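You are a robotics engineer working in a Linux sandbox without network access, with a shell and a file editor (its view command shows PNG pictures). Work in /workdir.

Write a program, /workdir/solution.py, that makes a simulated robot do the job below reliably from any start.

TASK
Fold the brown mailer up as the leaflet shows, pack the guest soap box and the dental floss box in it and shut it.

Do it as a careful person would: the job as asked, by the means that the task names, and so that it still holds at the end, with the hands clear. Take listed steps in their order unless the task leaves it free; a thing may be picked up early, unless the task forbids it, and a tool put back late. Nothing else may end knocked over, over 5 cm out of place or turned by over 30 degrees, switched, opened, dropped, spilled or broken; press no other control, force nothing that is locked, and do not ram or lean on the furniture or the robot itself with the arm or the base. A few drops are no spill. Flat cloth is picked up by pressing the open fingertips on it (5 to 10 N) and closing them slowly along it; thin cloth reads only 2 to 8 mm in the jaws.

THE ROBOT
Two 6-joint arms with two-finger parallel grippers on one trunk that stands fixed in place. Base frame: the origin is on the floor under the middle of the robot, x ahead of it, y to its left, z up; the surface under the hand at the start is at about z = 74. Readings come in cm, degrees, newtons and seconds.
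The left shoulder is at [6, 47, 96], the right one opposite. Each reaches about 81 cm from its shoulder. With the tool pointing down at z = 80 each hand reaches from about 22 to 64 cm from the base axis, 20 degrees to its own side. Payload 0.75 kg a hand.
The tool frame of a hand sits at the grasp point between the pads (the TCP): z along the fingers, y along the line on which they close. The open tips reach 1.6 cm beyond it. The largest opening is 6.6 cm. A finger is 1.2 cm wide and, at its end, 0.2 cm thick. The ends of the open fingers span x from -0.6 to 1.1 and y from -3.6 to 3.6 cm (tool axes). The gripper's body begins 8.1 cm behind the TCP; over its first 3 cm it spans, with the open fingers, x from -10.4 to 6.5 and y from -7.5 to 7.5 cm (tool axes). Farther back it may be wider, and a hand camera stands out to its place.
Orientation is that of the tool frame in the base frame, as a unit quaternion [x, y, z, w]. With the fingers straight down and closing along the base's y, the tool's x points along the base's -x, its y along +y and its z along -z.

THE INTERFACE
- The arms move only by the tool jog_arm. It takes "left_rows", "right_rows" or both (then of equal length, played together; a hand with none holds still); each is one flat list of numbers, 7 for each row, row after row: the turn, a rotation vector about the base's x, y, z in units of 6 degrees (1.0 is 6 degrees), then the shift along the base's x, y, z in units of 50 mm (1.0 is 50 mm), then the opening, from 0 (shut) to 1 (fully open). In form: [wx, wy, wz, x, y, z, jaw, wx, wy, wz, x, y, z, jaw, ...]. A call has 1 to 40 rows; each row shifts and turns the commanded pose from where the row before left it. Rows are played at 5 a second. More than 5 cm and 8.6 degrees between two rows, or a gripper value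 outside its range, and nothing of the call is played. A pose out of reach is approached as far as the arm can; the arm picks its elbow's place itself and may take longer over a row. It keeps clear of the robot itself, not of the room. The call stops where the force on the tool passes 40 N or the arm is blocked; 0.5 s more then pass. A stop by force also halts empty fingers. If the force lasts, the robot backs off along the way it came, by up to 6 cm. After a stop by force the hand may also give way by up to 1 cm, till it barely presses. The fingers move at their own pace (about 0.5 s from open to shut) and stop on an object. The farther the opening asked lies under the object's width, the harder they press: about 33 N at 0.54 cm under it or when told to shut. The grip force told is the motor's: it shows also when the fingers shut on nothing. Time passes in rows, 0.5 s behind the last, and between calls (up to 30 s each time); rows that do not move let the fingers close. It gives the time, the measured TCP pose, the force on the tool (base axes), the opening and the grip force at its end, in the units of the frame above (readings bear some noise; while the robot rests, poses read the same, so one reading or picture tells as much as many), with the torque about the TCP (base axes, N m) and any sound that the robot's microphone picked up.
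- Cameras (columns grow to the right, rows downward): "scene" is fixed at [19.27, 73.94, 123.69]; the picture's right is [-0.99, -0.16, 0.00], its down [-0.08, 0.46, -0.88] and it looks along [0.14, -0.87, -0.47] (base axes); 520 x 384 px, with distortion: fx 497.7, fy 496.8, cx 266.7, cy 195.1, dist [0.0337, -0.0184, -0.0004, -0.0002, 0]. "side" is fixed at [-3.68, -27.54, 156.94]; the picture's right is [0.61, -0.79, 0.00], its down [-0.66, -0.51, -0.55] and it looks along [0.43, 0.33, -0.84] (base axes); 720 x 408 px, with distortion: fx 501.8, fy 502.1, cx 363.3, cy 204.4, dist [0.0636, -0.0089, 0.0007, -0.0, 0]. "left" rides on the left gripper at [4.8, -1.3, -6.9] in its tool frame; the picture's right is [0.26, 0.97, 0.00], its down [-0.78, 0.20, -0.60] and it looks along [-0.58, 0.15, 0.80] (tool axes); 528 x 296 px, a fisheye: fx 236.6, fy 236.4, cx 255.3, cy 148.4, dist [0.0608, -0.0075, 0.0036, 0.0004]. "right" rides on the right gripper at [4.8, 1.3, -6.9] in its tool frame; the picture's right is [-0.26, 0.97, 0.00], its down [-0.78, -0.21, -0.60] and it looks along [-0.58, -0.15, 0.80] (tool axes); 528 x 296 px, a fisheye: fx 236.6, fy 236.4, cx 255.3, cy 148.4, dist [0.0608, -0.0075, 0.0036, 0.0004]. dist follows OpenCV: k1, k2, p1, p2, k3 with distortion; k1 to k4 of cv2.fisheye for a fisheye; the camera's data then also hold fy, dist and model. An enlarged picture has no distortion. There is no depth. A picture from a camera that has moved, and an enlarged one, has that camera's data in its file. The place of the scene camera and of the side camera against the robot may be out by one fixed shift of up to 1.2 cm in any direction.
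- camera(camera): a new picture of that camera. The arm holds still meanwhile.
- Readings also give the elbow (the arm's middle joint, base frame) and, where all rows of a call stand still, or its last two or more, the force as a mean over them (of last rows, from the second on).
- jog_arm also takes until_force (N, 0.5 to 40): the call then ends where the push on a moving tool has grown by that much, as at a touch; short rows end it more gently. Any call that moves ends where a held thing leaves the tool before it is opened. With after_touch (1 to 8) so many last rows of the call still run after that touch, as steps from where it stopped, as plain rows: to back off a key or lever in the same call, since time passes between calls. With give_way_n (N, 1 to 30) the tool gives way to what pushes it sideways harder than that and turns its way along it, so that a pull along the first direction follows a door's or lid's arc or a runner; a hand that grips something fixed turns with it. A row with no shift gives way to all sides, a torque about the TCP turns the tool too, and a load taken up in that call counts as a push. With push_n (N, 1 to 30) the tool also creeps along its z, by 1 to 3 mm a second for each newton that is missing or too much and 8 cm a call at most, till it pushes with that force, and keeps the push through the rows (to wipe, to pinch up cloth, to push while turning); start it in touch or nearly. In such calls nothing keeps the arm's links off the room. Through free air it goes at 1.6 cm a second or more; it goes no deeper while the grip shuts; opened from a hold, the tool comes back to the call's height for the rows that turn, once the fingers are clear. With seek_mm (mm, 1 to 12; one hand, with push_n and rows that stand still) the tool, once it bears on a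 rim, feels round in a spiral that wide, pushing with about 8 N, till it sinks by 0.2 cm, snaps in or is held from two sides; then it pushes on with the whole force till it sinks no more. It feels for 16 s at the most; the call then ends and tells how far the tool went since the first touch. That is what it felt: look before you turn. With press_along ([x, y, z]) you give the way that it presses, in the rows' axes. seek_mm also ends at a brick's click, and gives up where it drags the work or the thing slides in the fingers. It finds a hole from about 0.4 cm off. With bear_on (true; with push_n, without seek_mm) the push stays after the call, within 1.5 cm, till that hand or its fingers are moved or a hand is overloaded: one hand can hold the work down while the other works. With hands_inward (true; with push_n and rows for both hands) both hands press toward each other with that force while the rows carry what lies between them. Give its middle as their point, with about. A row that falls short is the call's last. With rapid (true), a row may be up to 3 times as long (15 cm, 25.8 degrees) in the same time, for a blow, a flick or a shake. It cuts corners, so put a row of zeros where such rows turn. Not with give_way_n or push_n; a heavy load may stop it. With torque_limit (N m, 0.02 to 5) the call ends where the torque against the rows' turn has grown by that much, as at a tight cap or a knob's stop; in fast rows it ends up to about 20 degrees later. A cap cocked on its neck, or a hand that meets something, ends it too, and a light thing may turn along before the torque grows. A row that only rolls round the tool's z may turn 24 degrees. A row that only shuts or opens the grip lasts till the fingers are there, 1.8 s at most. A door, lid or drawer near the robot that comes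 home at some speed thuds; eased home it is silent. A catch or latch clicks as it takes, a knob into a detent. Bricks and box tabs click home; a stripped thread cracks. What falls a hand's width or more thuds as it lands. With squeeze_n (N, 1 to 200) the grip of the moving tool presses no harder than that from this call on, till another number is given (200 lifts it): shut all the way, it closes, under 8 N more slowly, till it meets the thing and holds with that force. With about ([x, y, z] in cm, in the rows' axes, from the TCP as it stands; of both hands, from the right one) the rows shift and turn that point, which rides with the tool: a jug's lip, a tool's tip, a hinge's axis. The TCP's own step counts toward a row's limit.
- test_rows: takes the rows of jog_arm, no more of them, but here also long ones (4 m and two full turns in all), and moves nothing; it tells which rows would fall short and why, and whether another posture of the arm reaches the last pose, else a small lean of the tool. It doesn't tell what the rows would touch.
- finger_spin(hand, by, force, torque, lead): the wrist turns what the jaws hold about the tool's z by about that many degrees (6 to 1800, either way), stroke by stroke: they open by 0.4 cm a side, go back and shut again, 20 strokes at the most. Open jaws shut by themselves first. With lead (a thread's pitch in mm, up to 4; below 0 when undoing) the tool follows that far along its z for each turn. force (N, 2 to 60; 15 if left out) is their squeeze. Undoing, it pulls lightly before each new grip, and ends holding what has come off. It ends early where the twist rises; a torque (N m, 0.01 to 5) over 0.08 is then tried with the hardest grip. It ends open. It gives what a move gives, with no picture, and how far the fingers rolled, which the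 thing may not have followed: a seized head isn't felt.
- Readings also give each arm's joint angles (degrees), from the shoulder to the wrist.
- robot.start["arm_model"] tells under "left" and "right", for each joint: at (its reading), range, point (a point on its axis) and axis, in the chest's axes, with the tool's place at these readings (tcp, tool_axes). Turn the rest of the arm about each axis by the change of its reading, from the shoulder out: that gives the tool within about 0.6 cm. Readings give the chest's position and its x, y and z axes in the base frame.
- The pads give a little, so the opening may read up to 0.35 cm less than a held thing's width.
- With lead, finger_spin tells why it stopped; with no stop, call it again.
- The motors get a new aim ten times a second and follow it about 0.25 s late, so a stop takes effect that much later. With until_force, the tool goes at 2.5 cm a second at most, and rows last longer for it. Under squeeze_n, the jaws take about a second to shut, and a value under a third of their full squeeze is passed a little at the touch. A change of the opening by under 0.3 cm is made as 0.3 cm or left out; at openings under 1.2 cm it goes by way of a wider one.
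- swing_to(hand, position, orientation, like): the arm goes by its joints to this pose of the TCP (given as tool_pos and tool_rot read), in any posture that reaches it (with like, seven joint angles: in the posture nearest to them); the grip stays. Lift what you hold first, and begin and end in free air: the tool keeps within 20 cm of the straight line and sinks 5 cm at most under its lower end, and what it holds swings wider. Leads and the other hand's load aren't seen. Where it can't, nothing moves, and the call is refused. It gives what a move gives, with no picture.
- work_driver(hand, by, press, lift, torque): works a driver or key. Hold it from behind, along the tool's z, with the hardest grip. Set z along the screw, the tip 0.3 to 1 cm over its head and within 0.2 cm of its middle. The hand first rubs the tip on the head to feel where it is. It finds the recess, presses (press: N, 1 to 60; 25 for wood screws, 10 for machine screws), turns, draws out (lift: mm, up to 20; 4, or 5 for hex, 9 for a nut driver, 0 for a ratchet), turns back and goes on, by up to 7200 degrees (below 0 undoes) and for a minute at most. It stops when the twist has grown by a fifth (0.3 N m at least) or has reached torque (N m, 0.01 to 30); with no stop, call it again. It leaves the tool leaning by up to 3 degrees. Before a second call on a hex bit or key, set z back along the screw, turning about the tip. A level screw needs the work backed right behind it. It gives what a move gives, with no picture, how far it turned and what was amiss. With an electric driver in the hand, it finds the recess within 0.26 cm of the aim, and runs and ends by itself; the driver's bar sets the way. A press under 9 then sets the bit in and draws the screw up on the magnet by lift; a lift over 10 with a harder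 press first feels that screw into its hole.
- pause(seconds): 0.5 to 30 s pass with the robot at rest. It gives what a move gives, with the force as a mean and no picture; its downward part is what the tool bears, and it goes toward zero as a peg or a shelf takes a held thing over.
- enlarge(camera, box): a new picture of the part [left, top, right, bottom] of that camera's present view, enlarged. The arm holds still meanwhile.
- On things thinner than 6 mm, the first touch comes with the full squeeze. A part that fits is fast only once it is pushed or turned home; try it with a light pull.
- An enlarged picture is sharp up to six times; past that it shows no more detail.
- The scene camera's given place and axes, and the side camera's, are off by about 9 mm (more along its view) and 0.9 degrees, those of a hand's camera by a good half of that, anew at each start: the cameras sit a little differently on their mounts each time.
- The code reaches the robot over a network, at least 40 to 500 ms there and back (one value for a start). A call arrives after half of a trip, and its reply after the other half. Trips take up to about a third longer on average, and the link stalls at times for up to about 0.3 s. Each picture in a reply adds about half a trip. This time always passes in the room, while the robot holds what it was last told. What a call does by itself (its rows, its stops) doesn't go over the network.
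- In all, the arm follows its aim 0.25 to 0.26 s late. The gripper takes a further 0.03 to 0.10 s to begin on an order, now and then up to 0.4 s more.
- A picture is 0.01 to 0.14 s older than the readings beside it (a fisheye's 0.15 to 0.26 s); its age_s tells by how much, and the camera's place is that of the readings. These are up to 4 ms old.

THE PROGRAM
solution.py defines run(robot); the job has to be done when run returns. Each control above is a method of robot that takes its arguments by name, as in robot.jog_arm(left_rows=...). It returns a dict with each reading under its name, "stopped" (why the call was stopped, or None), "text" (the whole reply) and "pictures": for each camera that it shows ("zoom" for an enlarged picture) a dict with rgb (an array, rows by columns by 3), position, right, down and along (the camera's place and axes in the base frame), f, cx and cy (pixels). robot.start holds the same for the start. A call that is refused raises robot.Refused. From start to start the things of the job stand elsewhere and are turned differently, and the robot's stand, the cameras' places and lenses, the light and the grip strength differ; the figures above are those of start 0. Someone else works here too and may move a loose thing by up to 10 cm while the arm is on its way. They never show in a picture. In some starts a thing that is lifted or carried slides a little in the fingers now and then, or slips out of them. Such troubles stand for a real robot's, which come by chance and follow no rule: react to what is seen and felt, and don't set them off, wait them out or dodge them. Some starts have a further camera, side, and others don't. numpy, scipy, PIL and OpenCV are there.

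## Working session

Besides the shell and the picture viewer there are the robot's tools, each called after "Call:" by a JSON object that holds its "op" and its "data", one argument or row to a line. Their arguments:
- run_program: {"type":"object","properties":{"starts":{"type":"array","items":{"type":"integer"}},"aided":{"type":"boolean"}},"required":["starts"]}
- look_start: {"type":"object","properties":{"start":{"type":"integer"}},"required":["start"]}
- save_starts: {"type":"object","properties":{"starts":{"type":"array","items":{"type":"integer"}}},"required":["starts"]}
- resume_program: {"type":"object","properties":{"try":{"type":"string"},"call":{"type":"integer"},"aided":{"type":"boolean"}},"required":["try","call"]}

Start 0 reads:
clock: 0.0
left_tool_pos: [39.62, 24.63, 103.26]
left_tool_rot: [0.001, 1.0, 0.004, -0.006]
left_wrist_force: [-0.1, 0.2, -0.4]
left_wrist_torque: [0.01, -0.03, -0.01]
left_grip_width: 6.6
left_gripper_force: 0.0
left_joint angles: [33.7, 9.3, 0.0, 83.3, 0.0, 88.3, 33.5]
left_elbow: [14.91, 41.0, 124.6]
right_tool_pos: [38.98, -14.59, 96.97]
right_tool_rot: [-0.003, 1.0, -0.006, -0.004]
right_wrist_force: [0.0, 1.2, 0.1]
right_wrist_torque: [-0.03, 0.01, 0.0]
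right_grip_width: 6.6
right_gripper_force: 0.0
right_joint angles: [44.6, 22.3, 0.0, 76.4, -0.1, 82.2, 44.2]
right_elbow: [18.0, -35.09, 121.51]
chest position: [-0.0, -0.02, 96.0]
chest axes: [[1.0, 0.0, 0.0], [0.0, 1.0, 0.0], [0.0, 0.0, 1.0]]
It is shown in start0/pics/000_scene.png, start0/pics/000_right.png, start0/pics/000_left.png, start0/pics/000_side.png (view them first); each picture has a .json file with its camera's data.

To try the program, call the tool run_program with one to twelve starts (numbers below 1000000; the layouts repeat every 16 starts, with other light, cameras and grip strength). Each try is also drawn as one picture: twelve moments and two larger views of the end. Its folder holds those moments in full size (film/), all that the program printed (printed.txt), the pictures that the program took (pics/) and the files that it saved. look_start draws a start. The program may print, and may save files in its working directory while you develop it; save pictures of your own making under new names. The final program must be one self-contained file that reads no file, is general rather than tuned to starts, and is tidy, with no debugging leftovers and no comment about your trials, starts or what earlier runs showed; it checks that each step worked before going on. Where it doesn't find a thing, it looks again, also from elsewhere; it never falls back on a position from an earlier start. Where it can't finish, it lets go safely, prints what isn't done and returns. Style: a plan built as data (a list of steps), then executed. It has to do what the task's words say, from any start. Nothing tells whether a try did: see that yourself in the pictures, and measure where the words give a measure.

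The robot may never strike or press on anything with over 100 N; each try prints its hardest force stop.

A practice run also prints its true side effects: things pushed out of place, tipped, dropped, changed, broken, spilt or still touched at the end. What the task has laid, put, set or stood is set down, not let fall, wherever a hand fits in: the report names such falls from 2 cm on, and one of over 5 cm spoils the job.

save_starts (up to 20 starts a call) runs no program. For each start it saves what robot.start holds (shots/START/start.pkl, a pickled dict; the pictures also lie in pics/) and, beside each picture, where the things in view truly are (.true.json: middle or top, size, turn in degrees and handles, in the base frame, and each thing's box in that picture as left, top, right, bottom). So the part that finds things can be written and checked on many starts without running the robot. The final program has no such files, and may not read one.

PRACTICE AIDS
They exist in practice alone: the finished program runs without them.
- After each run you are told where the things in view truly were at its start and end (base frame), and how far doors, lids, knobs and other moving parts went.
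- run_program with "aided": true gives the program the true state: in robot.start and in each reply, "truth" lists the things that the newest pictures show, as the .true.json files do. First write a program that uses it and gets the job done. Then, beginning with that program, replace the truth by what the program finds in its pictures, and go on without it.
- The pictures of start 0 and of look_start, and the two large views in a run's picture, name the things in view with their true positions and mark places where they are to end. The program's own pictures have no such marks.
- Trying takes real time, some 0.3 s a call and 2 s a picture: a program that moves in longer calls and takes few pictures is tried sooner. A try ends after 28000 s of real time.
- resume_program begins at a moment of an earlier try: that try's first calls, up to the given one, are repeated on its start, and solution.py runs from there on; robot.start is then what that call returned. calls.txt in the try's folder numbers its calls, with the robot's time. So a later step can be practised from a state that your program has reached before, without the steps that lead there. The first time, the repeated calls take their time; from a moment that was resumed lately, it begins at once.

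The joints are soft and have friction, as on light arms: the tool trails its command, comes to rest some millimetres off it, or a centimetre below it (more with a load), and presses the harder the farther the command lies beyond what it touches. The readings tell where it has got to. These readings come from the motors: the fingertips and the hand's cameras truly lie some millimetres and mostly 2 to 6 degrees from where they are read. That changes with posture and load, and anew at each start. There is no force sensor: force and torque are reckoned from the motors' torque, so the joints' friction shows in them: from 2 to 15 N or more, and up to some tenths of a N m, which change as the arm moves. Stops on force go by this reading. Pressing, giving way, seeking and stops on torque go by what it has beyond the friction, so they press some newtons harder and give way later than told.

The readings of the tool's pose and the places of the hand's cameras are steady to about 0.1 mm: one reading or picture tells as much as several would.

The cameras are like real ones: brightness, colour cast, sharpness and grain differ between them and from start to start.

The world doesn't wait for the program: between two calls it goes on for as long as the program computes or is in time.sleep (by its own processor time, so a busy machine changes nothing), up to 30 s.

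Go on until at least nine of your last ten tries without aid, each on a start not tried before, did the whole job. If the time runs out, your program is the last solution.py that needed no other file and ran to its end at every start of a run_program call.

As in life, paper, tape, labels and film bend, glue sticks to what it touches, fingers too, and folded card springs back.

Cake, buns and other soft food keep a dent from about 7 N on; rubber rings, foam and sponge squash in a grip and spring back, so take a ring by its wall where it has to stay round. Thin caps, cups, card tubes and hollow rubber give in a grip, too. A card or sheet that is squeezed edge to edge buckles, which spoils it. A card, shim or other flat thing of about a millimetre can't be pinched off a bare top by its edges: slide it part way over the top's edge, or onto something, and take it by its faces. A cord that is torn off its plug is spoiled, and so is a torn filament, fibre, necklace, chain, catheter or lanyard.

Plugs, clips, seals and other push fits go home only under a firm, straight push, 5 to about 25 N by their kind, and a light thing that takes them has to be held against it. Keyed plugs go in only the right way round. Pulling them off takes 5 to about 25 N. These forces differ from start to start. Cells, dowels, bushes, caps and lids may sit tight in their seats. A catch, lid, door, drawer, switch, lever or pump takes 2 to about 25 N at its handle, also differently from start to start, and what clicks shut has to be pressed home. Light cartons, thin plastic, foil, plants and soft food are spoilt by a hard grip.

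```bash
cd /workdir; ls -laR . | head -60; nproc; free -g; python3 -V; pip list 2>/dev/null | head -50
```

```text
.:
total 16
drwxr-xr-x  4 agent agent 4096 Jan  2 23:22 .
drwxr-xr-x 22 root  root  4096 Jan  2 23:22 ..
drwxr-xr-x  2 agent agent 4096 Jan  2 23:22 pics
drwxr-xr-x  3 agent agent 4096 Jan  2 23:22 start0

./pics:
total 8
drwxr-xr-x 2 agent agent 4096 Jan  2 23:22 .
drwxr-xr-x 4 agent agent 4096 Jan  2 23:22 ..

./start0:
total 12
drwxr-xr-x 3 agent agent 4096 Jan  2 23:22 .
drwxr-xr-x 4 agent agent 4096 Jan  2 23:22 ..
drwxr-xr-x 2 agent agent 4096 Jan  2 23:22 pics

./start0/pics:
total 1120
drwxr-xr-x 2 agent agent   4096 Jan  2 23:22 .
drwxr-xr-x 3 agent agent   4096 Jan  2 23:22 ..
-rw-r--r-- 1 agent agent    270 Jan  1  1970 000_left.json
-rw-r--r-- 1 agent agent 201599 Jan  1  1970 000_left.png
-rw-r--r-- 1 agent agent    271 Jan  1  1970 000_right.json
-rw-r--r-- 1 agent agent 223382 Jan  1  1970 000_right.png
-rw-r--r-- 1 agent agent    276 Jan  1  1970 000_scene.json
-rw-r--r-- 1 agent agent 317029 Jan  1  1970 000_scene.png
-rw-r--r-- 1 agent agent    271 Jan  1  1970 000_side.json
-rw-r--r-- 1 agent agent 369121 Jan  1  1970 000_side.png
2
               total        used        free      shared  buff/cache   available
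Mem:               3           0           3           0           0           3
Swap:              0           0           0
Python 3.13.15
```

View /workdir/start0/pics/000_scene.png

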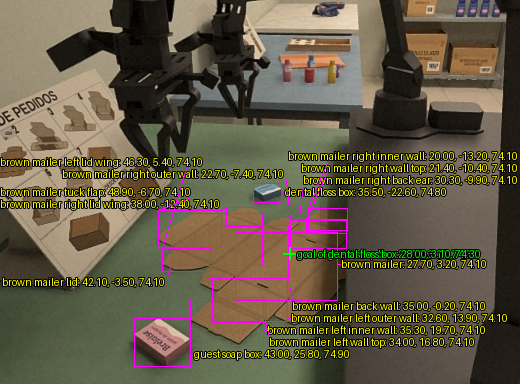

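View /workdir/start0/pics/000_right.png

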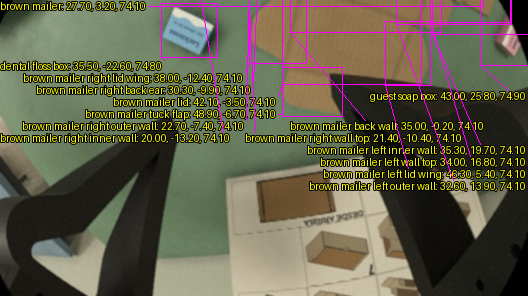

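View /workdir/start0/pics/000_left.png

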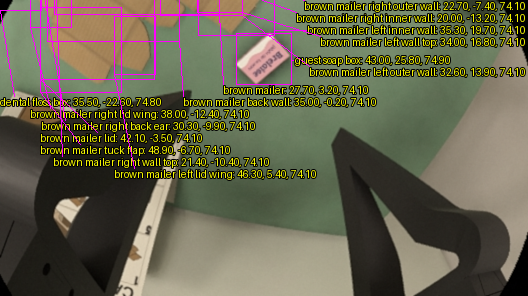

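View /workdir/start0/pics/000_side.png

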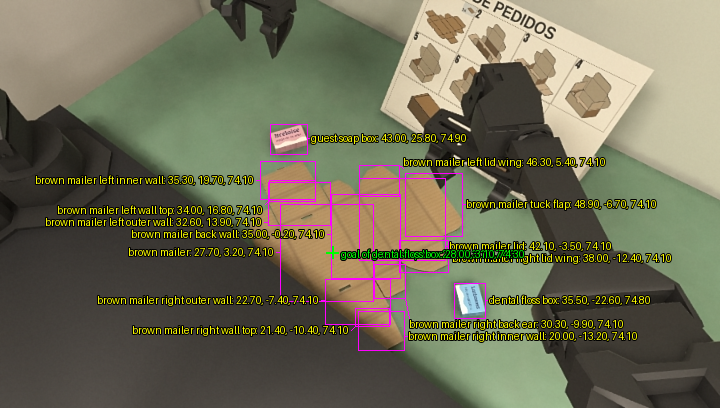

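Call:
{"op": "save_starts", "data": {
  "starts": [0,1,2,3,4,5,6,7,8,9,10,11,12,13,14,15]
}}

```text
shots/0: start.pkl, pics/000_scene.true.json, pics/000_right.true.json, pics/000_left.true.json, pics/000_side.true.json
shots/1: start.pkl, pics/000_scene.true.json, pics/000_right.true.json, pics/000_left.true.json, pics/000_side.true.json
shots/2: start.pkl, pics/000_scene.true.json, pics/000_right.true.json, pics/000_left.true.json, pics/000_side.true.json
shots/3: start.pkl, pics/000_scene.true.json, pics/000_right.true.json, pics/000_left.true.json, pics/000_side.true.json
shots/4: start.pkl, pics/000_scene.true.json, pics/000_right.true.json, pics/000_left.true.json, pics/000_side.true.json
shots/5: start.pkl, pics/000_scene.true.json, pics/000_right.true.json, pics/000_left.true.json, pics/000_side.true.json
shots/6: start.pkl, pics/000_scene.true.json, pics/000_right.true.json, pics/000_left.true.json, pics/000_side.true.json
shots/7: start.pkl, pics/000_scene.true.json, pics/000_right.true.json, pics/000_left.true.json, pics/000_side.true.json
shots/8: start.pkl, pics/000_scene.true.json, pics/000_right.true.json, pics/000_left.true.json, pics/000_side.true.json
shots/9: start.pkl, pics/000_scene.true.json, pics/000_right.true.json, pics/000_left.true.json, pics/000_side.true.json
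shots/10: start.pkl, pics/000_scene.true.json, pics/000_right.true.json, pics/000_left.true.json, pics/000_side.true.json
shots/11: start.pkl, pics/000_scene.true.json, pics/000_right.true.json, pics/000_left.true.json, pics/000_side.true.json
shots/12: start.pkl, pics/000_scene.true.json, pics/000_right.true.json, pics/000_left.true.json, pics/000_side.true.json
shots/13: start.pkl, pics/000_scene.true.json, pics/000_right.true.json, pics/000_left.true.json, pics/000_side.true.json
shots/14: start.pkl, pics/000_scene.true.json, pics/000_right.true.json, pics/000_left.true.json, pics/000_side.true.json
shots/15: start.pkl, pics/000_scene.true.json, pics/000_right.true.json, pics/000_left.true.json, pics/000_side.true.json
```

```bash
cd /workdir; cat start0/pics/*.json; python3 -c "
import numpy, scipy, cv2, PIL; print(numpy.__version__, scipy.__version__, cv2.__version__, PIL.__version__)"; python3 -c "import mujoco"; python3 -c "import matplotlib"; which gcc g++ cc
```

```text
{"position": [34.9, 23.31, 110.35], "right": [-0.2532, 0.9674, 0.0117], "down": [0.7831, 0.1979, 0.5896], "along": [0.568, 0.1586, -0.8076], "f": 236.6, "cx": 255.3, "cy": 148.4, "fy": 236.4, "dist": [0.0608, -0.0075, 0.0036, 0.0004], "model": "fisheye", "age_s": 0.235}{"position": [34.33, -13.26, 103.78], "right": [0.251, 0.9679, -0.0142], "down": [0.7814, -0.194, 0.5932], "along": [0.5713, -0.16, -0.8049], "f": 236.6, "cx": 255.3, "cy": 148.4, "fy": 236.4, "dist": [0.0608, -0.0075, 0.0036, 0.0004], "model": "fisheye", "age_s": 0.212}{"position": [19.27, 73.94, 123.69], "right": [-0.9867, -0.1627, 0.0], "down": [-0.0763, 0.4628, -0.8832], "along": [0.1437, -0.8714, -0.469], "f": 497.7, "cx": 266.7, "cy": 195.1, "fy": 496.8, "dist": [0.0337, -0.0184, -0.0004, -0.0002, 0], "model": "radial", "age_s":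 0.025}{"position": [-3.68, -27.54, 156.94], "right": [0.6097, -0.7926, 0.0], "down": [-0.664, -0.5109, -0.546], "along": [0.4327, 0.3329, -0.8378], "f": 501.8, "cx": 363.3, "cy": 204.4, "fy": 502.1, "dist": [0.0636, -0.0089, 0.0007, -0.0, 0], "model": "radial", "age_s": 0.034}2.3.5 1.16.1 4.12.0 12.3.0Traceback (most recent call last):
  File "<string>", line 1, in <module>
    import matplotlib
ModuleNotFoundError: No module named 'matplotlib'
which: no gcc in (/usr/local/sbin:/usr/local/bin:/usr/sbin:/usr/bin:/sbin:/bin)
which: no g++ in (/usr/local/sbin:/usr/local/bin:/usr/sbin:/usr/bin:/sbin:/bin)
which: no cc in (/usr/local/sbin:/usr/local/bin:/usr/sbin:/usr/bin:/sbin:/bin)
```

```bash
cd /workdir; ls shots/0 shots/0/pics; cat shots/0/pics/000_side.true.json; python3 -c "
import pickle
s=pickle.load(open('shots/0/start.pkl','rb'))
for k,v in s.items():
    if k=='pictures':
        for c,p in v.items(): print(c,{a:(b if a!='rgb' else b.shape) for a,b in p.items()})
    else: print(k,':',v)
"
```

```text
shots/0:
pics
start.pkl

shots/0/pics:
000_left.json
000_left.png
000_left.true.json
000_right.json
000_right.png
000_right.true.json
000_scene.json
000_scene.png
000_scene.true.json
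000_side.json
000_side.png
000_side.true.json
{"time_s": 0.0, "things": [{"name": "brown mailer", "centre": [27.7, 3.2, 74.1], "size": [17.6, 10.3, 0.3], "yaw": -115.0, "tilt": 0, "foot_top_z": [74.0, 74.3], "box": [280, 204, 373, 301]}, {"name": "guest soap box", "centre": [43.0, 25.8, 74.9], "size": [6.8, 4.4, 1.8], "yaw": -31.0, "tilt": 0, "foot_top_z": [74.0, 75.8], "box": [270, 124, 307, 154]}, {"name": "brown mailer inside", "top": [28.0, 3.1, 74.3], "size": [13.2, 7.6], "yaw": -115.0}, {"name": "dental floss box", "centre": [35.5, -22.6, 74.8], "size": [5.2, 4.0, 1.7], "yaw": -135.0, "tilt": 0, "foot_top_z": [74.0, 75.7], "box": [454, 283, 485, 318]}, {"name": "brown mailer right lid wing", "centre": [38.0, -12.4, 74.1], "handles": [[38.1, -14.7, 74.1]], "moves": "turns", "axis": [-0.91, 0.42, 0.0], "pivot": [38.7, -10.4, 74.1], "now": 0.0, "shut_open": [90.0, 0.0], "box": [399, 240, 448, 272]}, {"name": "brown mailer right back ear", "centre": [30.3, -9.9, 74.1], "handles": [[29.2, -11.2, 74.1]], "moves": "turns", "axis": [-0.91, 0.42, 0.0], "pivot": [31.5, -7.9, 74.1], "now": 0.0, "shut_open": [90.0, 0.0], "box": [374, 264, 405, 298]}, {"name": "brown mailer lid", "centre": [42.1, -3.5, 74.1], "moves": "turns", "axis": [-0.42, -0.91, 0.0], "pivot": [37.6, -1.4, 74.1], "now": -0.0, "shut_open": [90.0, 0.0], "box": [359, 178, 445, 260]}, {"name": "brown mailer tuck flap", "centre": [48.9, -6.7, 74.1], "handles": [[50.5, -7.4, 74.1]], "moves": "turns", "axis": [-0.42, -0.91, 0.0], "pivot": [46.6, -5.6, 74.1], "now": -0.0, "shut_open": [90.0, 0.0], "box": [405, 173, 462, 236]}, {"name": "brown mailer back wall", "centre": [35.0, -0.2, 74.1], "moves": "turns", "axis": [-0.42, -0.91, 0.0], "pivot": [32.3, 1.0, 74.1], "now": -0.0, "shut_open": [90.0, 0.0], "box": [331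, 194, 400, 278]}, {"name": "brown mailer right outer wall", "centre": [22.7, -7.4, 74.1], "moves": "turns", "axis": [-0.91, 0.42, 0.0], "pivot": [23.9, -4.8, 74.1], "now": -0.0, "shut_open": [90.0, 0.0], "box": [325, 279, 390, 324]}, {"name": "brown mailer right wall top", "centre": [21.4, -10.4, 74.1], "moves": "turns", "axis": [-0.91, 0.42, 0.0], "pivot": [21.5, -10.0, 74.1], "now": -0.0, "shut_open": [90.0, 0.0], "box": [355, 308, 389, 326]}, {"name": "brown mailer right inner wall", "centre": [20.0, -13.2, 74.1], "handles": [[19.1, -15.1, 74.1]], "moves": "turns", "axis": [-0.91, 0.42, 0.0], "pivot": [21.2, -10.7, 74.1], "now": -0.0, "shut_open": [90.0, 0.0], "box": [358, 311, 404, 350]}, {"name": "brown mailer left inner wall", "centre": [35.3, 19.7, 74.1], "handles": [[36.2, 21.6, 74.1]], "moves": "turns", "axis": [0.91, -0.42, 0.0], "pivot": [34.1, 17.1, 74.1], "now": -0.0, "shut_open": [90.0, 0.0], "box": [260, 161, 315, 199]}, {"name": "brown mailer left wall top", "centre": [34.0, 16.8, 74.1], "moves": "turns", "axis": [0.91, -0.42, 0.0], "pivot": [33.9, 16.5, 74.1], "now": -0.0, "shut_open": [90.0, 0.0], "box": [269, 180, 315, 201]}, {"name": "brown mailer left lid wing", "centre": [46.3, 5.4, 74.1], "handles": [[48.1, 6.7, 74.1]], "moves": "turns", "axis": [0.91, -0.42, 0.0], "pivot": [45.2, 3.5, 74.1], "now": 0.0, "shut_open": [90.0, 0.0], "box": [359, 165, 399, 196]}, {"name": "brown mailer left outer wall", "centre": [32.6, 13.9, 74.1], "moves": "turns", "axis": [0.91, -0.42, 0.0], "pivot": [31.4, 11.2, 74.1], "now": -0.0, "shut_open": [90.0, 0.0], "box": [268, 182, 330, 225]}]}stopped : None
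text : clock: 0.0
left_tool_pos: [39.62, 24.63, 103.26]
left_tool_rot: [0.001, 1.0, 0.004, -0.006]
left_wrist_force: [-0.1, 0.2, -0.4]
left_wrist_torque: [0.01, -0.03, -0.01]
left_grip_width: 6.6
left_gripper_force: 0.0
left_joint angles: [33.7, 9.3, 0.0, 83.3, 0.0, 88.3, 33.5]
left_elbow: [14.91, 41.0, 124.6]
right_tool_pos: [38.98, -14.59, 96.97]
right_tool_rot: [-0.003, 1.0, -0.006, -0.004]
right_wrist_force: [0.0, 1.2, 0.1]
right_wrist_torque: [-0.03, 0.01, 0.0]
right_grip_width: 6.6
right_gripper_force: 0.0
right_joint angles: [44.6, 22.3, 0.0, 76.4, -0.1, 82.2, 44.2]
right_elbow: [18.0, -35.09, 121.51]
chest position: [-0.0, -0.02, 96.0]
chest axes: [[1.0, 0.0, 0.0], [0.0, 1.0, 0.0], [0.0, 0.0, 1.0]]
clock : 0.0
left_tool_pos : [39.62, 24.63, 103.26]
left_tool_rot : [0.001, 1.0, 0.004, -0.006]
left_wrist_force : [-0.1, 0.2, -0.4]
left_wrist_torque : [0.01, -0.03, -0.01]
left_grip_width : 6.6
left_gripper_force : 0.0
left_joint angles : [33.7, 9.3, 0.0, 83.3, 0.0, 88.3, 33.5]
left_elbow : [14.91, 41.0, 124.6]
right_tool_pos : [38.98, -14.59, 96.97]
right_tool_rot : [-0.003, 1.0, -0.006, -0.004]
right_wrist_force : [0.0, 1.2, 0.1]
right_wrist_torque : [-0.03, 0.01, 0.0]
right_grip_width : 6.6
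right_gripper_force : 0.0
right_joint angles : [44.6, 22.3, 0.0, 76.4, -0.1, 82.2, 44.2]
right_elbow : [18.0, -35.09, 121.51]
chest position : [-0.0, -0.02, 96.0]
chest axes : [[1.0, 0.0, 0.0], [0.0, 1.0, 0.0], [0.0, 0.0, 1.0]]
scene {'position': array([ 19.27,  73.94, 123.69]), 'right': array([-0.9867, -0.1627,  0.    ]), 'down': array([-0.0763,  0.4628, -0.8832]), 'along': array([ 0.1437, -0.8714, -0.469 ]), 'f': 497.7, 'cx': 266.7, 'cy': 195.1, 'fy': 496.8, 'dist': array([ 0.0337, -0.0184, -0.0004, -0.0002,  0.    ]), 'model': 'radial', 'age_s': 0.025, 'rgb': (384, 520, 3)}
right {'position': array([ 34.33, -13.26, 103.78]), 'right': array([ 0.251 ,  0.9679, -0.0142]), 'down': array([ 0.7814, -0.194 ,  0.5932]), 'along': array([ 0.5713, -0.16  , -0.8049]), 'f': 236.6, 'cx': 255.3, 'cy': 148.4, 'fy': 236.4, 'dist': array([ 0.0608, -0.0075,  0.0036,  0.0004]), 'model': 'fisheye', 'age_s': 0.212, 'rgb': (296, 528, 3)}
left {'position': array([ 34.9 ,  23.31, 110.35]), 'right': array([-0.2532,  0.9674,  0.0117]), 'down': array([0.7831, 0.1979, 0.5896]), 'along': array([ 0.568 ,  0.1586, -0.8076]), 'f': 236.6, 'cx': 255.3, 'cy': 148.4, 'fy': 236.4, 'dist': array([ 0.0608, -0.0075,  0.0036,  0.0004]), 'model': 'fisheye', 'age_s': 0.235, 'rgb': (296, 528, 3)}
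side {'position': array([ -3.68, -27.54, 156.94]), 'right': array([ 0.6097, -0.7926,  0.    ]), 'down': array([-0.664 , -0.5109, -0.546 ]), 'along': array([ 0.4327,  0.3329, -0.8378]), 'f': 501.8, 'cx': 363.3, 'cy': 204.4, 'fy': 502.1, 'dist': array([ 0.0636, -0.0089,  0.0007, -0.    ,  0.    ]), 'model': 'radial', 'age_s': 0.034, 'rgb': (408, 720, 3)}
arm_model : {'left': {'at': [33.66, 9.33, 0.0, 83.33, -0.02, 88.3, 33.46], 'range': [[-175.0, 175.0], [-104.0, 70.0], [0.0, 0.0], [2.0, 178.0], [-175.0, 175.0], [-105.0, 126.0], [-175.0, 175.0]], 'point': [[6.0, 47.0, -4.81], [6.0, 47.0, 0.0], [6.0, 47.0, 0.0], [14.94, 41.05, 28.64], [31.57, 29.97, 27.71], [39.89, 24.44, 27.24], [39.74, 24.54, 16.77]], 'axis': [[0.0, 0.0, -1.0], [0.5542, 0.8324, 0.0], [0.0, 0.0, 0.0], [0.5542, 0.8324, 0.0], [-0.8315, 0.5536, 0.0464], [0.5542, 0.8324, 0.0003], [0.0137, -0.0095, 0.9999]], 'slides': [False, False, False, False, False, False, False], 'tcp': [39.62, 24.63, 7.27], 'tool_axes': [[-0.9999, 0.0025, 0.013], [0.0026, 1.0, 0.0095], [-0.0129, 0.0095, -0.9999]]}, 'right': {'at': [44.56, 22.32, 0.0, 76.42, -0.1, 82.15, 44.22], 'range': [[-175.0, 175.0], [-104.0, 70.0], [0.0, 0.0], [2.0, 178.0], [-175.0, 175.0], [-105.0, 126.0], [-175.0, 175.0]], 'point': [[6.0, -47.0, -4.8], [6.0, -47.0, 0.0], [6.0, -47.0, 0.0], [18.04, -35.14, 25.49], [32.13, -21.27, 22.45], [39.17, -14.34, 20.93], [39.06, -14.46, 10.46]], 'axis': [[0.0, 0.0, 1.0], [-0.7017, 0.7125, 0.0], [0.0, 0.0, 0.0], [-0.7017, 0.7125, 0.0], [0.7042, 0.6935, -0.1519], [-0.7019, 0.7123, -0.0016], [-0.0099, -0.0121, -0.9999]], 'slides': [False, False, False, False, False, False, False], 'tcp': [38.98, -14.58, 0.96], 'tool_axes': [[-0.9999, -0.0054, 0.0092], [-0.0055, 0.9999, -0.012], [-0.0091, -0.0121, -0.9999]]}}
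```

```bash
cd /workdir; mkdir -p tools view; cat > tools/summ.py <<'E'
import json,glob,pickle,sys
for s in range(16):
    th={}
    for f in glob.glob(f'shots/{s}/pics/*.true.json'):
        for t in json.load(open(f))['things']: th[t['name']]=t
    st=pickle.load(open(f'shots/{s}/start.pkl','rb'))
    print('==',s,list(st['pictures']), st['left_tool_pos'],st['right_tool_pos'], st['chest position'], st['pictures']['scene']['position'], st['arm_model']['left']['point'][1])
    for n,t in th.items():
        if 'moves' not in t: print('  ',n,t.get('centre',t.get('top')),t.get('size'),t.get('yaw'))
    print('  ',sorted(n.replace('brown mailer ','') for n in th if 'moves' in th[n]))
E
python3 tools/summ.py
python3 - <<'E'
from PIL import Image
ims=[Image.open(f'/workdir/shots/{s}/pics/000_scene.png') for s in range(16)]
print([i.size for i in ims])
for k in range(2):
    W=Image.new('RGB',(520*3,384*3))
    for j,i in enumerate(ims[k*8:k*8+8]): W.paste(i,((j%3)*520,(j//3)*384))
    W.save(f'/workdir/view/scenes{k}.png')
E
```

```text
== 0 ['scene', 'right', 'left', 'side'] [39.62, 24.63, 103.26] [38.98, -14.59, 96.97] [-0.0, -0.02, 96.0] [ 19.27  73.94 123.69] [6.0, 47.0, 0.0]
   brown mailer [27.7, 3.2, 74.1] [17.6, 10.3, 0.3] -115.0
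   guest soap box [43.0, 25.8, 74.9] [6.8, 4.4, 1.8] -31.0
   brown mailer inside [28.0, 3.1, 74.3] [13.2, 7.6] -115.0
   dental floss box [35.5, -22.6, 74.8] [5.2, 4.0, 1.7] -135.0
   ['back wall', 'left inner wall', 'left lid wing', 'left outer wall', 'left wall top', 'lid', 'right back ear', 'right inner wall', 'right lid wing', 'right outer wall', 'right wall top', 'tuck flap']
== 1 ['scene', 'right', 'left', 'side'] [31.76, 15.52, 106.71] [26.23, -12.08, 107.37] [-0.0, -0.0, 95.99] [ 32.    87.81 105.83] [6.0, 47.0, 0.0]
   brown mailer [32.8, 1.0, 74.1] [17.6, 10.3, 0.3] -114.0
   guest soap box [45.9, 35.8, 74.9] [6.8, 4.4, 1.8] 141.0
   brown mailer inside [33.2, 0.8, 74.3] [13.2, 7.6] -114.0
   dental floss box [29.4, -27.3, 74.8] [5.2, 4.0, 1.7] 27.0
   ['front wall', 'left back ear', 'left front ear', 'left inner wall', 'left outer wall', 'left wall top', 'right back ear', 'right front ear', 'right inner wall', 'right lid wing', 'right outer wall', 'right wall top']
== 2 ['scene', 'right', 'left', 'side'] [34.56, 6.82, 101.63] [38.71, -29.94, 104.61] [-0.0, 0.01, 96.0] [  -5.05 -112.55  119.33] [6.0, 47.0, 0.0]
   brown mailer [34.9, -9.3, 74.1] [17.6, 10.3, 0.3] -129.0
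   guest soap box [39.8, 27.1, 74.9] [6.8, 4.4, 1.8] 152.0
   brown mailer inside [35.2, -9.6, 74.3] [13.2, 7.6] -129.0
   dental floss box [32.8, -36.1, 74.8] [5.2, 4.0, 1.7] 81.0
   ['back wall', 'front wall', 'left back ear', 'left front ear', 'left inner wall', 'left outer wall', 'left wall top', 'lid', 'right back ear', 'right lid wing', 'right outer wall', 'tuck flap']
== 3 ['scene', 'right', 'left', 'side'] [35.21, 22.46, 106.16] [33.25, -11.67, 104.45] [-0.0, -0.0, 95.98] [-28.21 -21.85 124.17] [6.0, 47.0, 0.0]
   brown mailer [43.6, 0.8, 74.1] [17.6, 10.3, 0.3] -157.0
   guest soap box [67.2, 34.4, 74.9] [6.8, 4.4, 1.8] 73.0
   brown mailer inside [43.8, 0.5, 74.3] [13.2, 7.6] -157.0
   dental floss box [26.8, -20.0, 74.8] [5.2, 4.0, 1.7] -71.0
   ['back wall', 'front wall', 'left back ear', 'left front ear', 'lid', 'right back ear', 'right front ear', 'right inner wall', 'right lid wing', 'right outer wall', 'right wall top', 'tuck flap']
== 4 ['scene', 'right', 'left', 'side'] [27.91, 7.28, 105.42] [34.37, -29.75, 102.72] [0.01, -0.01, 96.0] [ 67.13  67.09 117.41] [6.0, 47.0, 0.0]
   brown mailer [28.0, -10.1, 74.1] [17.6, 10.3, 0.3] -110.0
   guest soap box [40.8, 23.8, 74.9] [6.8, 4.4, 1.8] 154.0
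   brown mailer inside [28.3, -10.2, 74.3] [13.2, 7.6] -110.0
   dental floss box [49.5, -33.3, 74.8] [5.2, 4.0, 1.7] -31.0
   ['back wall', 'left back ear', 'left front ear', 'left inner wall', 'left outer wall', 'left wall top', 'lid', 'right back ear', 'right inner wall', 'right lid wing', 'right outer wall', 'right wall top']
== 5 ['scene', 'right', 'left', 'side'] [32.6, 13.65, 103.62] [33.7, -10.21, 101.58] [0.0, -0.01, 96.01] [  8.05 -70.69 117.39] [6.0, 47.0, 0.0]
   brown mailer [33.5, 3.7, 74.1] [17.6, 10.3, 0.3] -78.0
   guest soap box [43.1, 23.4, 74.9] [6.8, 4.4, 1.8] 89.0
   brown mailer inside [33.9, 3.8, 74.3] [13.2, 7.6] -78.0
   dental floss box [38.7, -28.7, 74.8] [5.2, 4.0, 1.7] 28.0
   ['back wall', 'front wall', 'left back ear', 'left front ear', 'left inner wall', 'left outer wall', 'left wall top', 'right back ear', 'right front ear', 'right inner wall', 'right outer wall', 'right wall top']
== 6 ['scene', 'right', 'left', 'side'] [28.47, 4.75, 107.35] [36.06, -21.0, 103.21] [0.01, 0.01, 95.99] [ 61.62  66.52 112.99] [6.0, 47.0, 0.0]
   brown mailer [32.1, -5.0, 74.1] [17.6, 10.3, 0.3] -96.0
   guest soap box [46.5, 18.6, 74.9] [6.8, 4.4, 1.8] 88.0
   brown mailer inside [32.5, -5.1, 74.3] [13.2, 7.6] -96.0
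   dental floss box [26.6, -31.5, 74.8] [5.2, 4.0, 1.7] 8.0
   ['back wall', 'front wall', 'left front ear', 'left outer wall', 'left wall top', 'lid', 'right back ear', 'right front ear', 'right inner wall', 'right lid wing', 'right outer wall', 'right wall top']
== 7 ['scene', 'right', 'left', 'side'] [32.54, 13.62, 104.68] [32.62, -13.33, 98.67] [0.0, 0.01, 96.0] [ 63.53  73.91 112.64] [6.0, 47.0, 0.0]
   brown mailer [30.2, -1.9, 74.1] [17.6, 10.3, 0.3] -87.0
   guest soap box [42.1, 24.3, 74.9] [6.8, 4.4, 1.8] -28.0
   brown mailer inside [30.6, -1.8, 74.3] [13.2, 7.6] -87.0
   dental floss box [35.5, -29.1, 74.8] [5.2, 4.0, 1.7] 166.0
   ['back wall', 'front wall', 'left inner wall', 'left outer wall', 'left wall top', 'lid', 'right back ear', 'right front ear', 'right inner wall', 'right lid wing', 'right outer wall', 'right wall top']
== 8 ['scene', 'right', 'left', 'side'] [35.75, 27.12, 106.68] [34.83, -5.0, 102.83] [-0.01, -0.0, 96.0] [ 10.34  83.71 118.36] [6.0, 47.0, 0.0]
   brown mailer [33.1, 7.1, 74.1] [17.6, 10.3, 0.3] -77.0
   guest soap box [53.9, 39.0, 74.9] [6.8, 4.4, 1.8] 57.0
   brown mailer inside [33.4, 7.2, 74.3] [13.2, 7.6] -77.0
   dental floss box [34.6, -19.8, 74.8] [5.2, 4.0, 1.7] -174.0
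   ['back wall', 'front wall', 'left back ear', 'left inner wall', 'left outer wall', 'left wall top', 'right back ear', 'right front ear', 'right inner wall', 'right lid wing', 'right outer wall', 'right wall top']
== 9 ['scene', 'right', 'left', 'side'] [34.36, 7.7, 97.37] [40.98, -32.22, 98.22] [0.01, -0.01, 95.99] [ 15.56  66.26 105.22] [6.0, 47.0, 0.0]
   brown mailer [34.1, -5.6, 74.1] [17.6, 10.3, 0.3] -97.0
   guest soap box [51.6, 15.1, 74.9] [6.8, 4.4, 1.8] 171.0
   brown mailer inside [34.5, -5.6, 74.3] [13.2, 7.6] -97.0
   dental floss box [39.5, -30.1, 74.8] [5.2, 4.0, 1.7] 63.0
   ['back wall', 'front wall', 'left back ear', 'left front ear', 'left inner wall', 'left lid wing', 'left outer wall', 'left wall top', 'right back ear', 'right inner wall', 'right lid wing', 'right wall top']
== 10 ['scene', 'right', 'left', 'side'] [35.09, 3.59, 101.29] [35.06, -31.33, 103.85] [-0.0, -0.01, 96.0] [  9.8  -78.09 124.89] [6.0, 47.0, 0.0]
   brown mailer [32.9, -10.9, 74.1] [17.6, 10.3, 0.3] -54.0
   guest soap box [41.5, 24.1, 74.9] [6.8, 4.4, 1.8] -87.0
   brown mailer inside [33.2, -10.7, 74.3] [13.2, 7.6] -54.0
   dental floss box [32.9, -35.7, 74.8] [5.2, 4.0, 1.7] 74.0
   ['back wall', 'left back ear', 'left inner wall', 'left lid wing', 'left outer wall', 'left wall top', 'lid', 'right front ear', 'right inner wall', 'right outer wall', 'right wall top', 'tuck flap']
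== 11 ['scene', 'right', 'left', 'side'] [34.33, 7.86, 99.92] [33.25, -25.32, 103.39] [0.01, 0.0, 95.98] [ 24.76  70.71 103.68] [6.0, 47.0, 0.0]
   brown mailer [34.4, -5.4, 74.1] [17.6, 10.3, 0.3] -62.0
   guest soap box [41.8, 21.6, 74.9] [6.8, 4.4, 1.8] -86.0
   brown mailer inside [34.7, -5.2, 74.3] [13.2, 7.6] -62.0
   dental floss box [37.5, -50.4, 74.8] [5.2, 4.0, 1.7] -163.0
   ['back wall', 'front wall', 'left back ear', 'left front ear', 'left inner wall', 'left lid wing', 'left outer wall', 'left wall top', 'lid', 'right front ear', 'right inner wall', 'right wall top']
== 12 ['scene', 'right', 'left', 'side'] [34.18, 8.46, 101.57] [38.15, -16.59, 97.97] [-0.01, -0.01, 95.99] [ 12.43 -76.61 106.42] [6.0, 47.0, 0.0]
   brown mailer [34.1, -6.1, 74.1] [17.6, 10.3, 0.3] -87.0
   guest soap box [43.4, 26.5, 74.9] [6.8, 4.4, 1.8] -142.0
   brown mailer inside [34.5, -6.0, 74.3] [13.2, 7.6] -87.0
   dental floss box [46.2, -27.0, 74.8] [5.2, 4.0, 1.7] 13.0
   ['back wall', 'front wall', 'left back ear', 'left inner wall', 'left outer wall', 'left wall top', 'right back ear', 'right front ear', 'right inner wall', 'right lid wing', 'right outer wall', 'right wall top']
== 13 ['scene', 'right', 'left', 'side'] [27.59, 8.55, 106.9] [31.87, -15.19, 103.18] [0.02, 0.01, 95.99] [ 37.46  77.66 112.08] [6.0, 47.0, 0.0]
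   brown mailer [37.3, -2.1, 74.1] [17.6, 10.3, 0.3] -58.0
   guest soap box [39.4, 23.9, 74.9] [6.8, 4.4, 1.8] 95.0
   brown mailer inside [37.7, -1.9, 74.3] [13.2, 7.6] -58.0
   dental floss box [35.4, -27.0, 74.8] [5.2, 4.0, 1.7] 53.0
   ['back wall', 'front wall', 'left back ear', 'left front ear', 'left inner wall', 'left outer wall', 'left wall top', 'right back ear', 'right front ear', 'right inner wall', 'right outer wall', 'right wall top']
== 14 ['scene', 'right', 'left', 'side'] [34.02, 9.27, 102.7] [43.48, -32.97, 104.43] [0.0, 0.01, 96.01] [ 23.17  77.31 112.2 ] [6.0, 47.0, 0.0]
   brown mailer [36.5, -8.7, 74.1] [17.6, 10.3, 0.3] -126.0
   guest soap box [43.9, 28.7, 74.9] [6.8, 4.4, 1.8] -54.0
   brown mailer inside [36.8, -8.9, 74.3] [13.2, 7.6] -126.0
   dental floss box [46.5, -39.4, 74.8] [5.2, 4.0, 1.7] 6.0
   ['back wall', 'front wall', 'left back ear', 'left front ear', 'left inner wall', 'left outer wall', 'left wall top', 'lid', 'right back ear', 'right lid wing', 'right wall top', 'tuck flap']
== 15 ['scene', 'right', 'left', 'side'] [28.3, 5.55, 106.68] [46.89, -35.6, 99.63] [0.01, 0.01, 95.99] [  9.51 -84.01 106.29] [6.0, 47.0, 0.0]
   brown mailer [37.5, -8.0, 74.1] [17.6, 10.3, 0.3] -113.0
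   guest soap box [44.5, 18.0, 74.9] [6.8, 4.4, 1.8] -41.0
   brown mailer inside [37.9, -8.1, 74.3] [13.2, 7.6] -113.0
   dental floss box [40.9, -38.6, 74.8] [5.2, 4.0, 1.7] 140.0
   ['back wall', 'front wall', 'left front ear', 'left outer wall', 'left wall top', 'lid', 'right back ear', 'right inner wall', 'right lid wing', 'right outer wall', 'right wall top', 'tuck flap']
[(520, 384), (520, 384), (520, 384), (520, 384), (520, 384), (520, 384), (520, 384), (520, 384), (520, 384), (520, 384), (520, 384), (520, 384), (520, 384), (520, 384), (520, 384), (520, 384)]
```

View /workdir/view/scenes0.png

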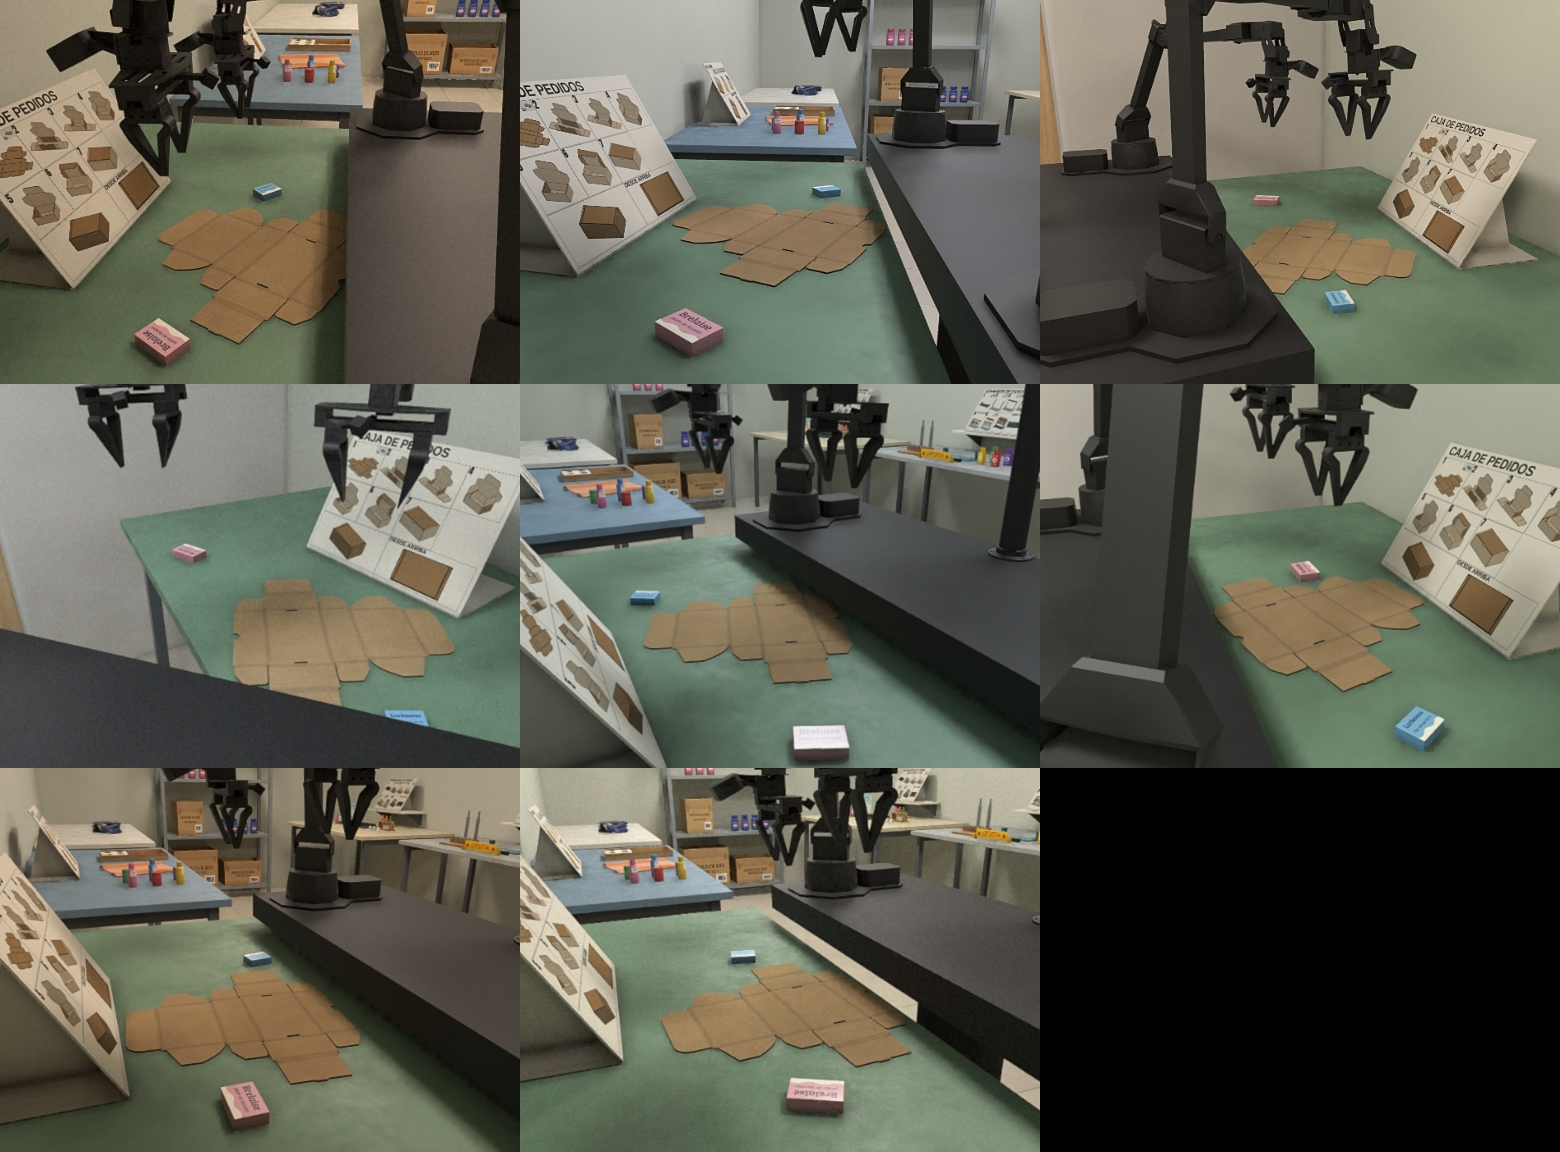

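View /workdir/view/scenes1.png

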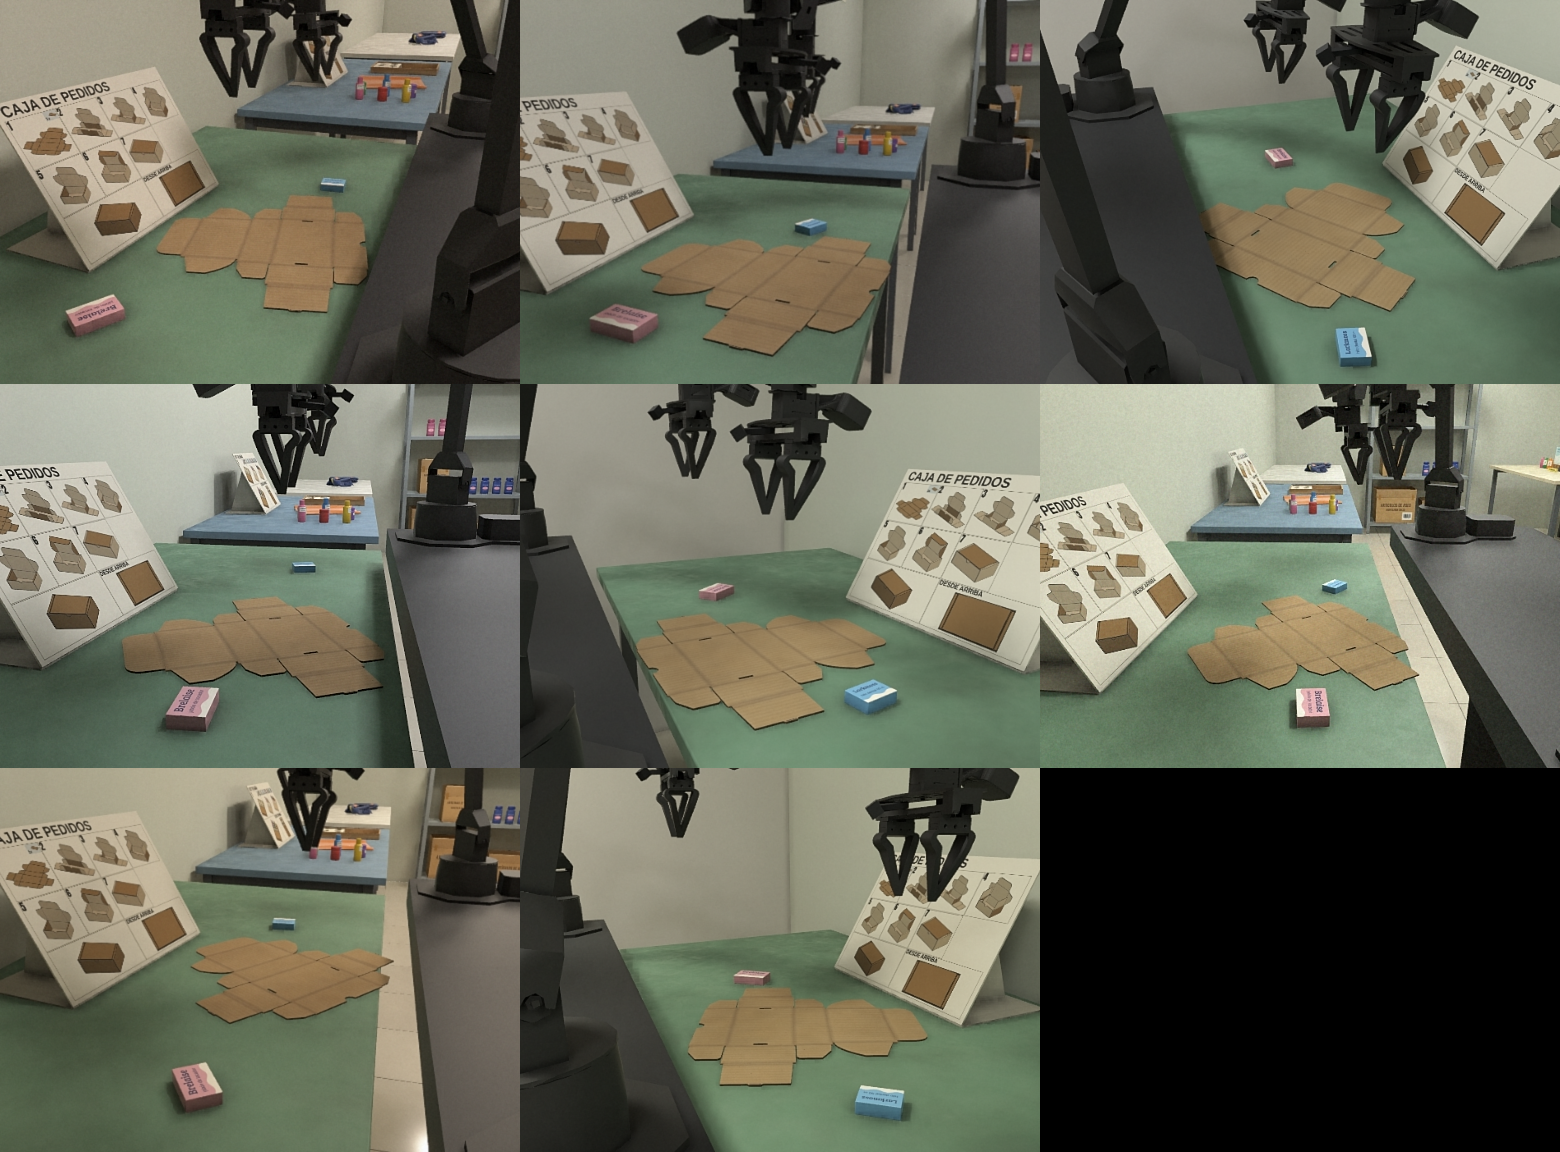

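```bash
cd /workdir; cat > solution.py <<'E'
from PIL import Image
def run(robot):
    r=robot.jog_arm(left_rows=[0,0,0,0,1,0.3,1]*4,right_rows=[0,0,0,0,-1,0.5,1]*5)
    print(r['text']); print(r.keys(), list(r['pictures']))
    print(r.get('truth'))
    for i,b in enumerate([[320,80,520,290],[360,100,440,160],[430,100,520,165],[340,130,430,200],[400,135,490,205],[335,170,500,260],[110,200,380,360]]):
        r=robot.enlarge(camera='scene',box=b)
        p=r['pictures']['zoom']
        print({k:v for k,v in p.items() if k!='rgb'},p['rgb'].shape, r['clock'] if 'clock' in r else r.keys())
    r=robot.camera(camera='side')
    print(r['text'])
    print(r.get('truth'))
E
```

```text
(no output)
```

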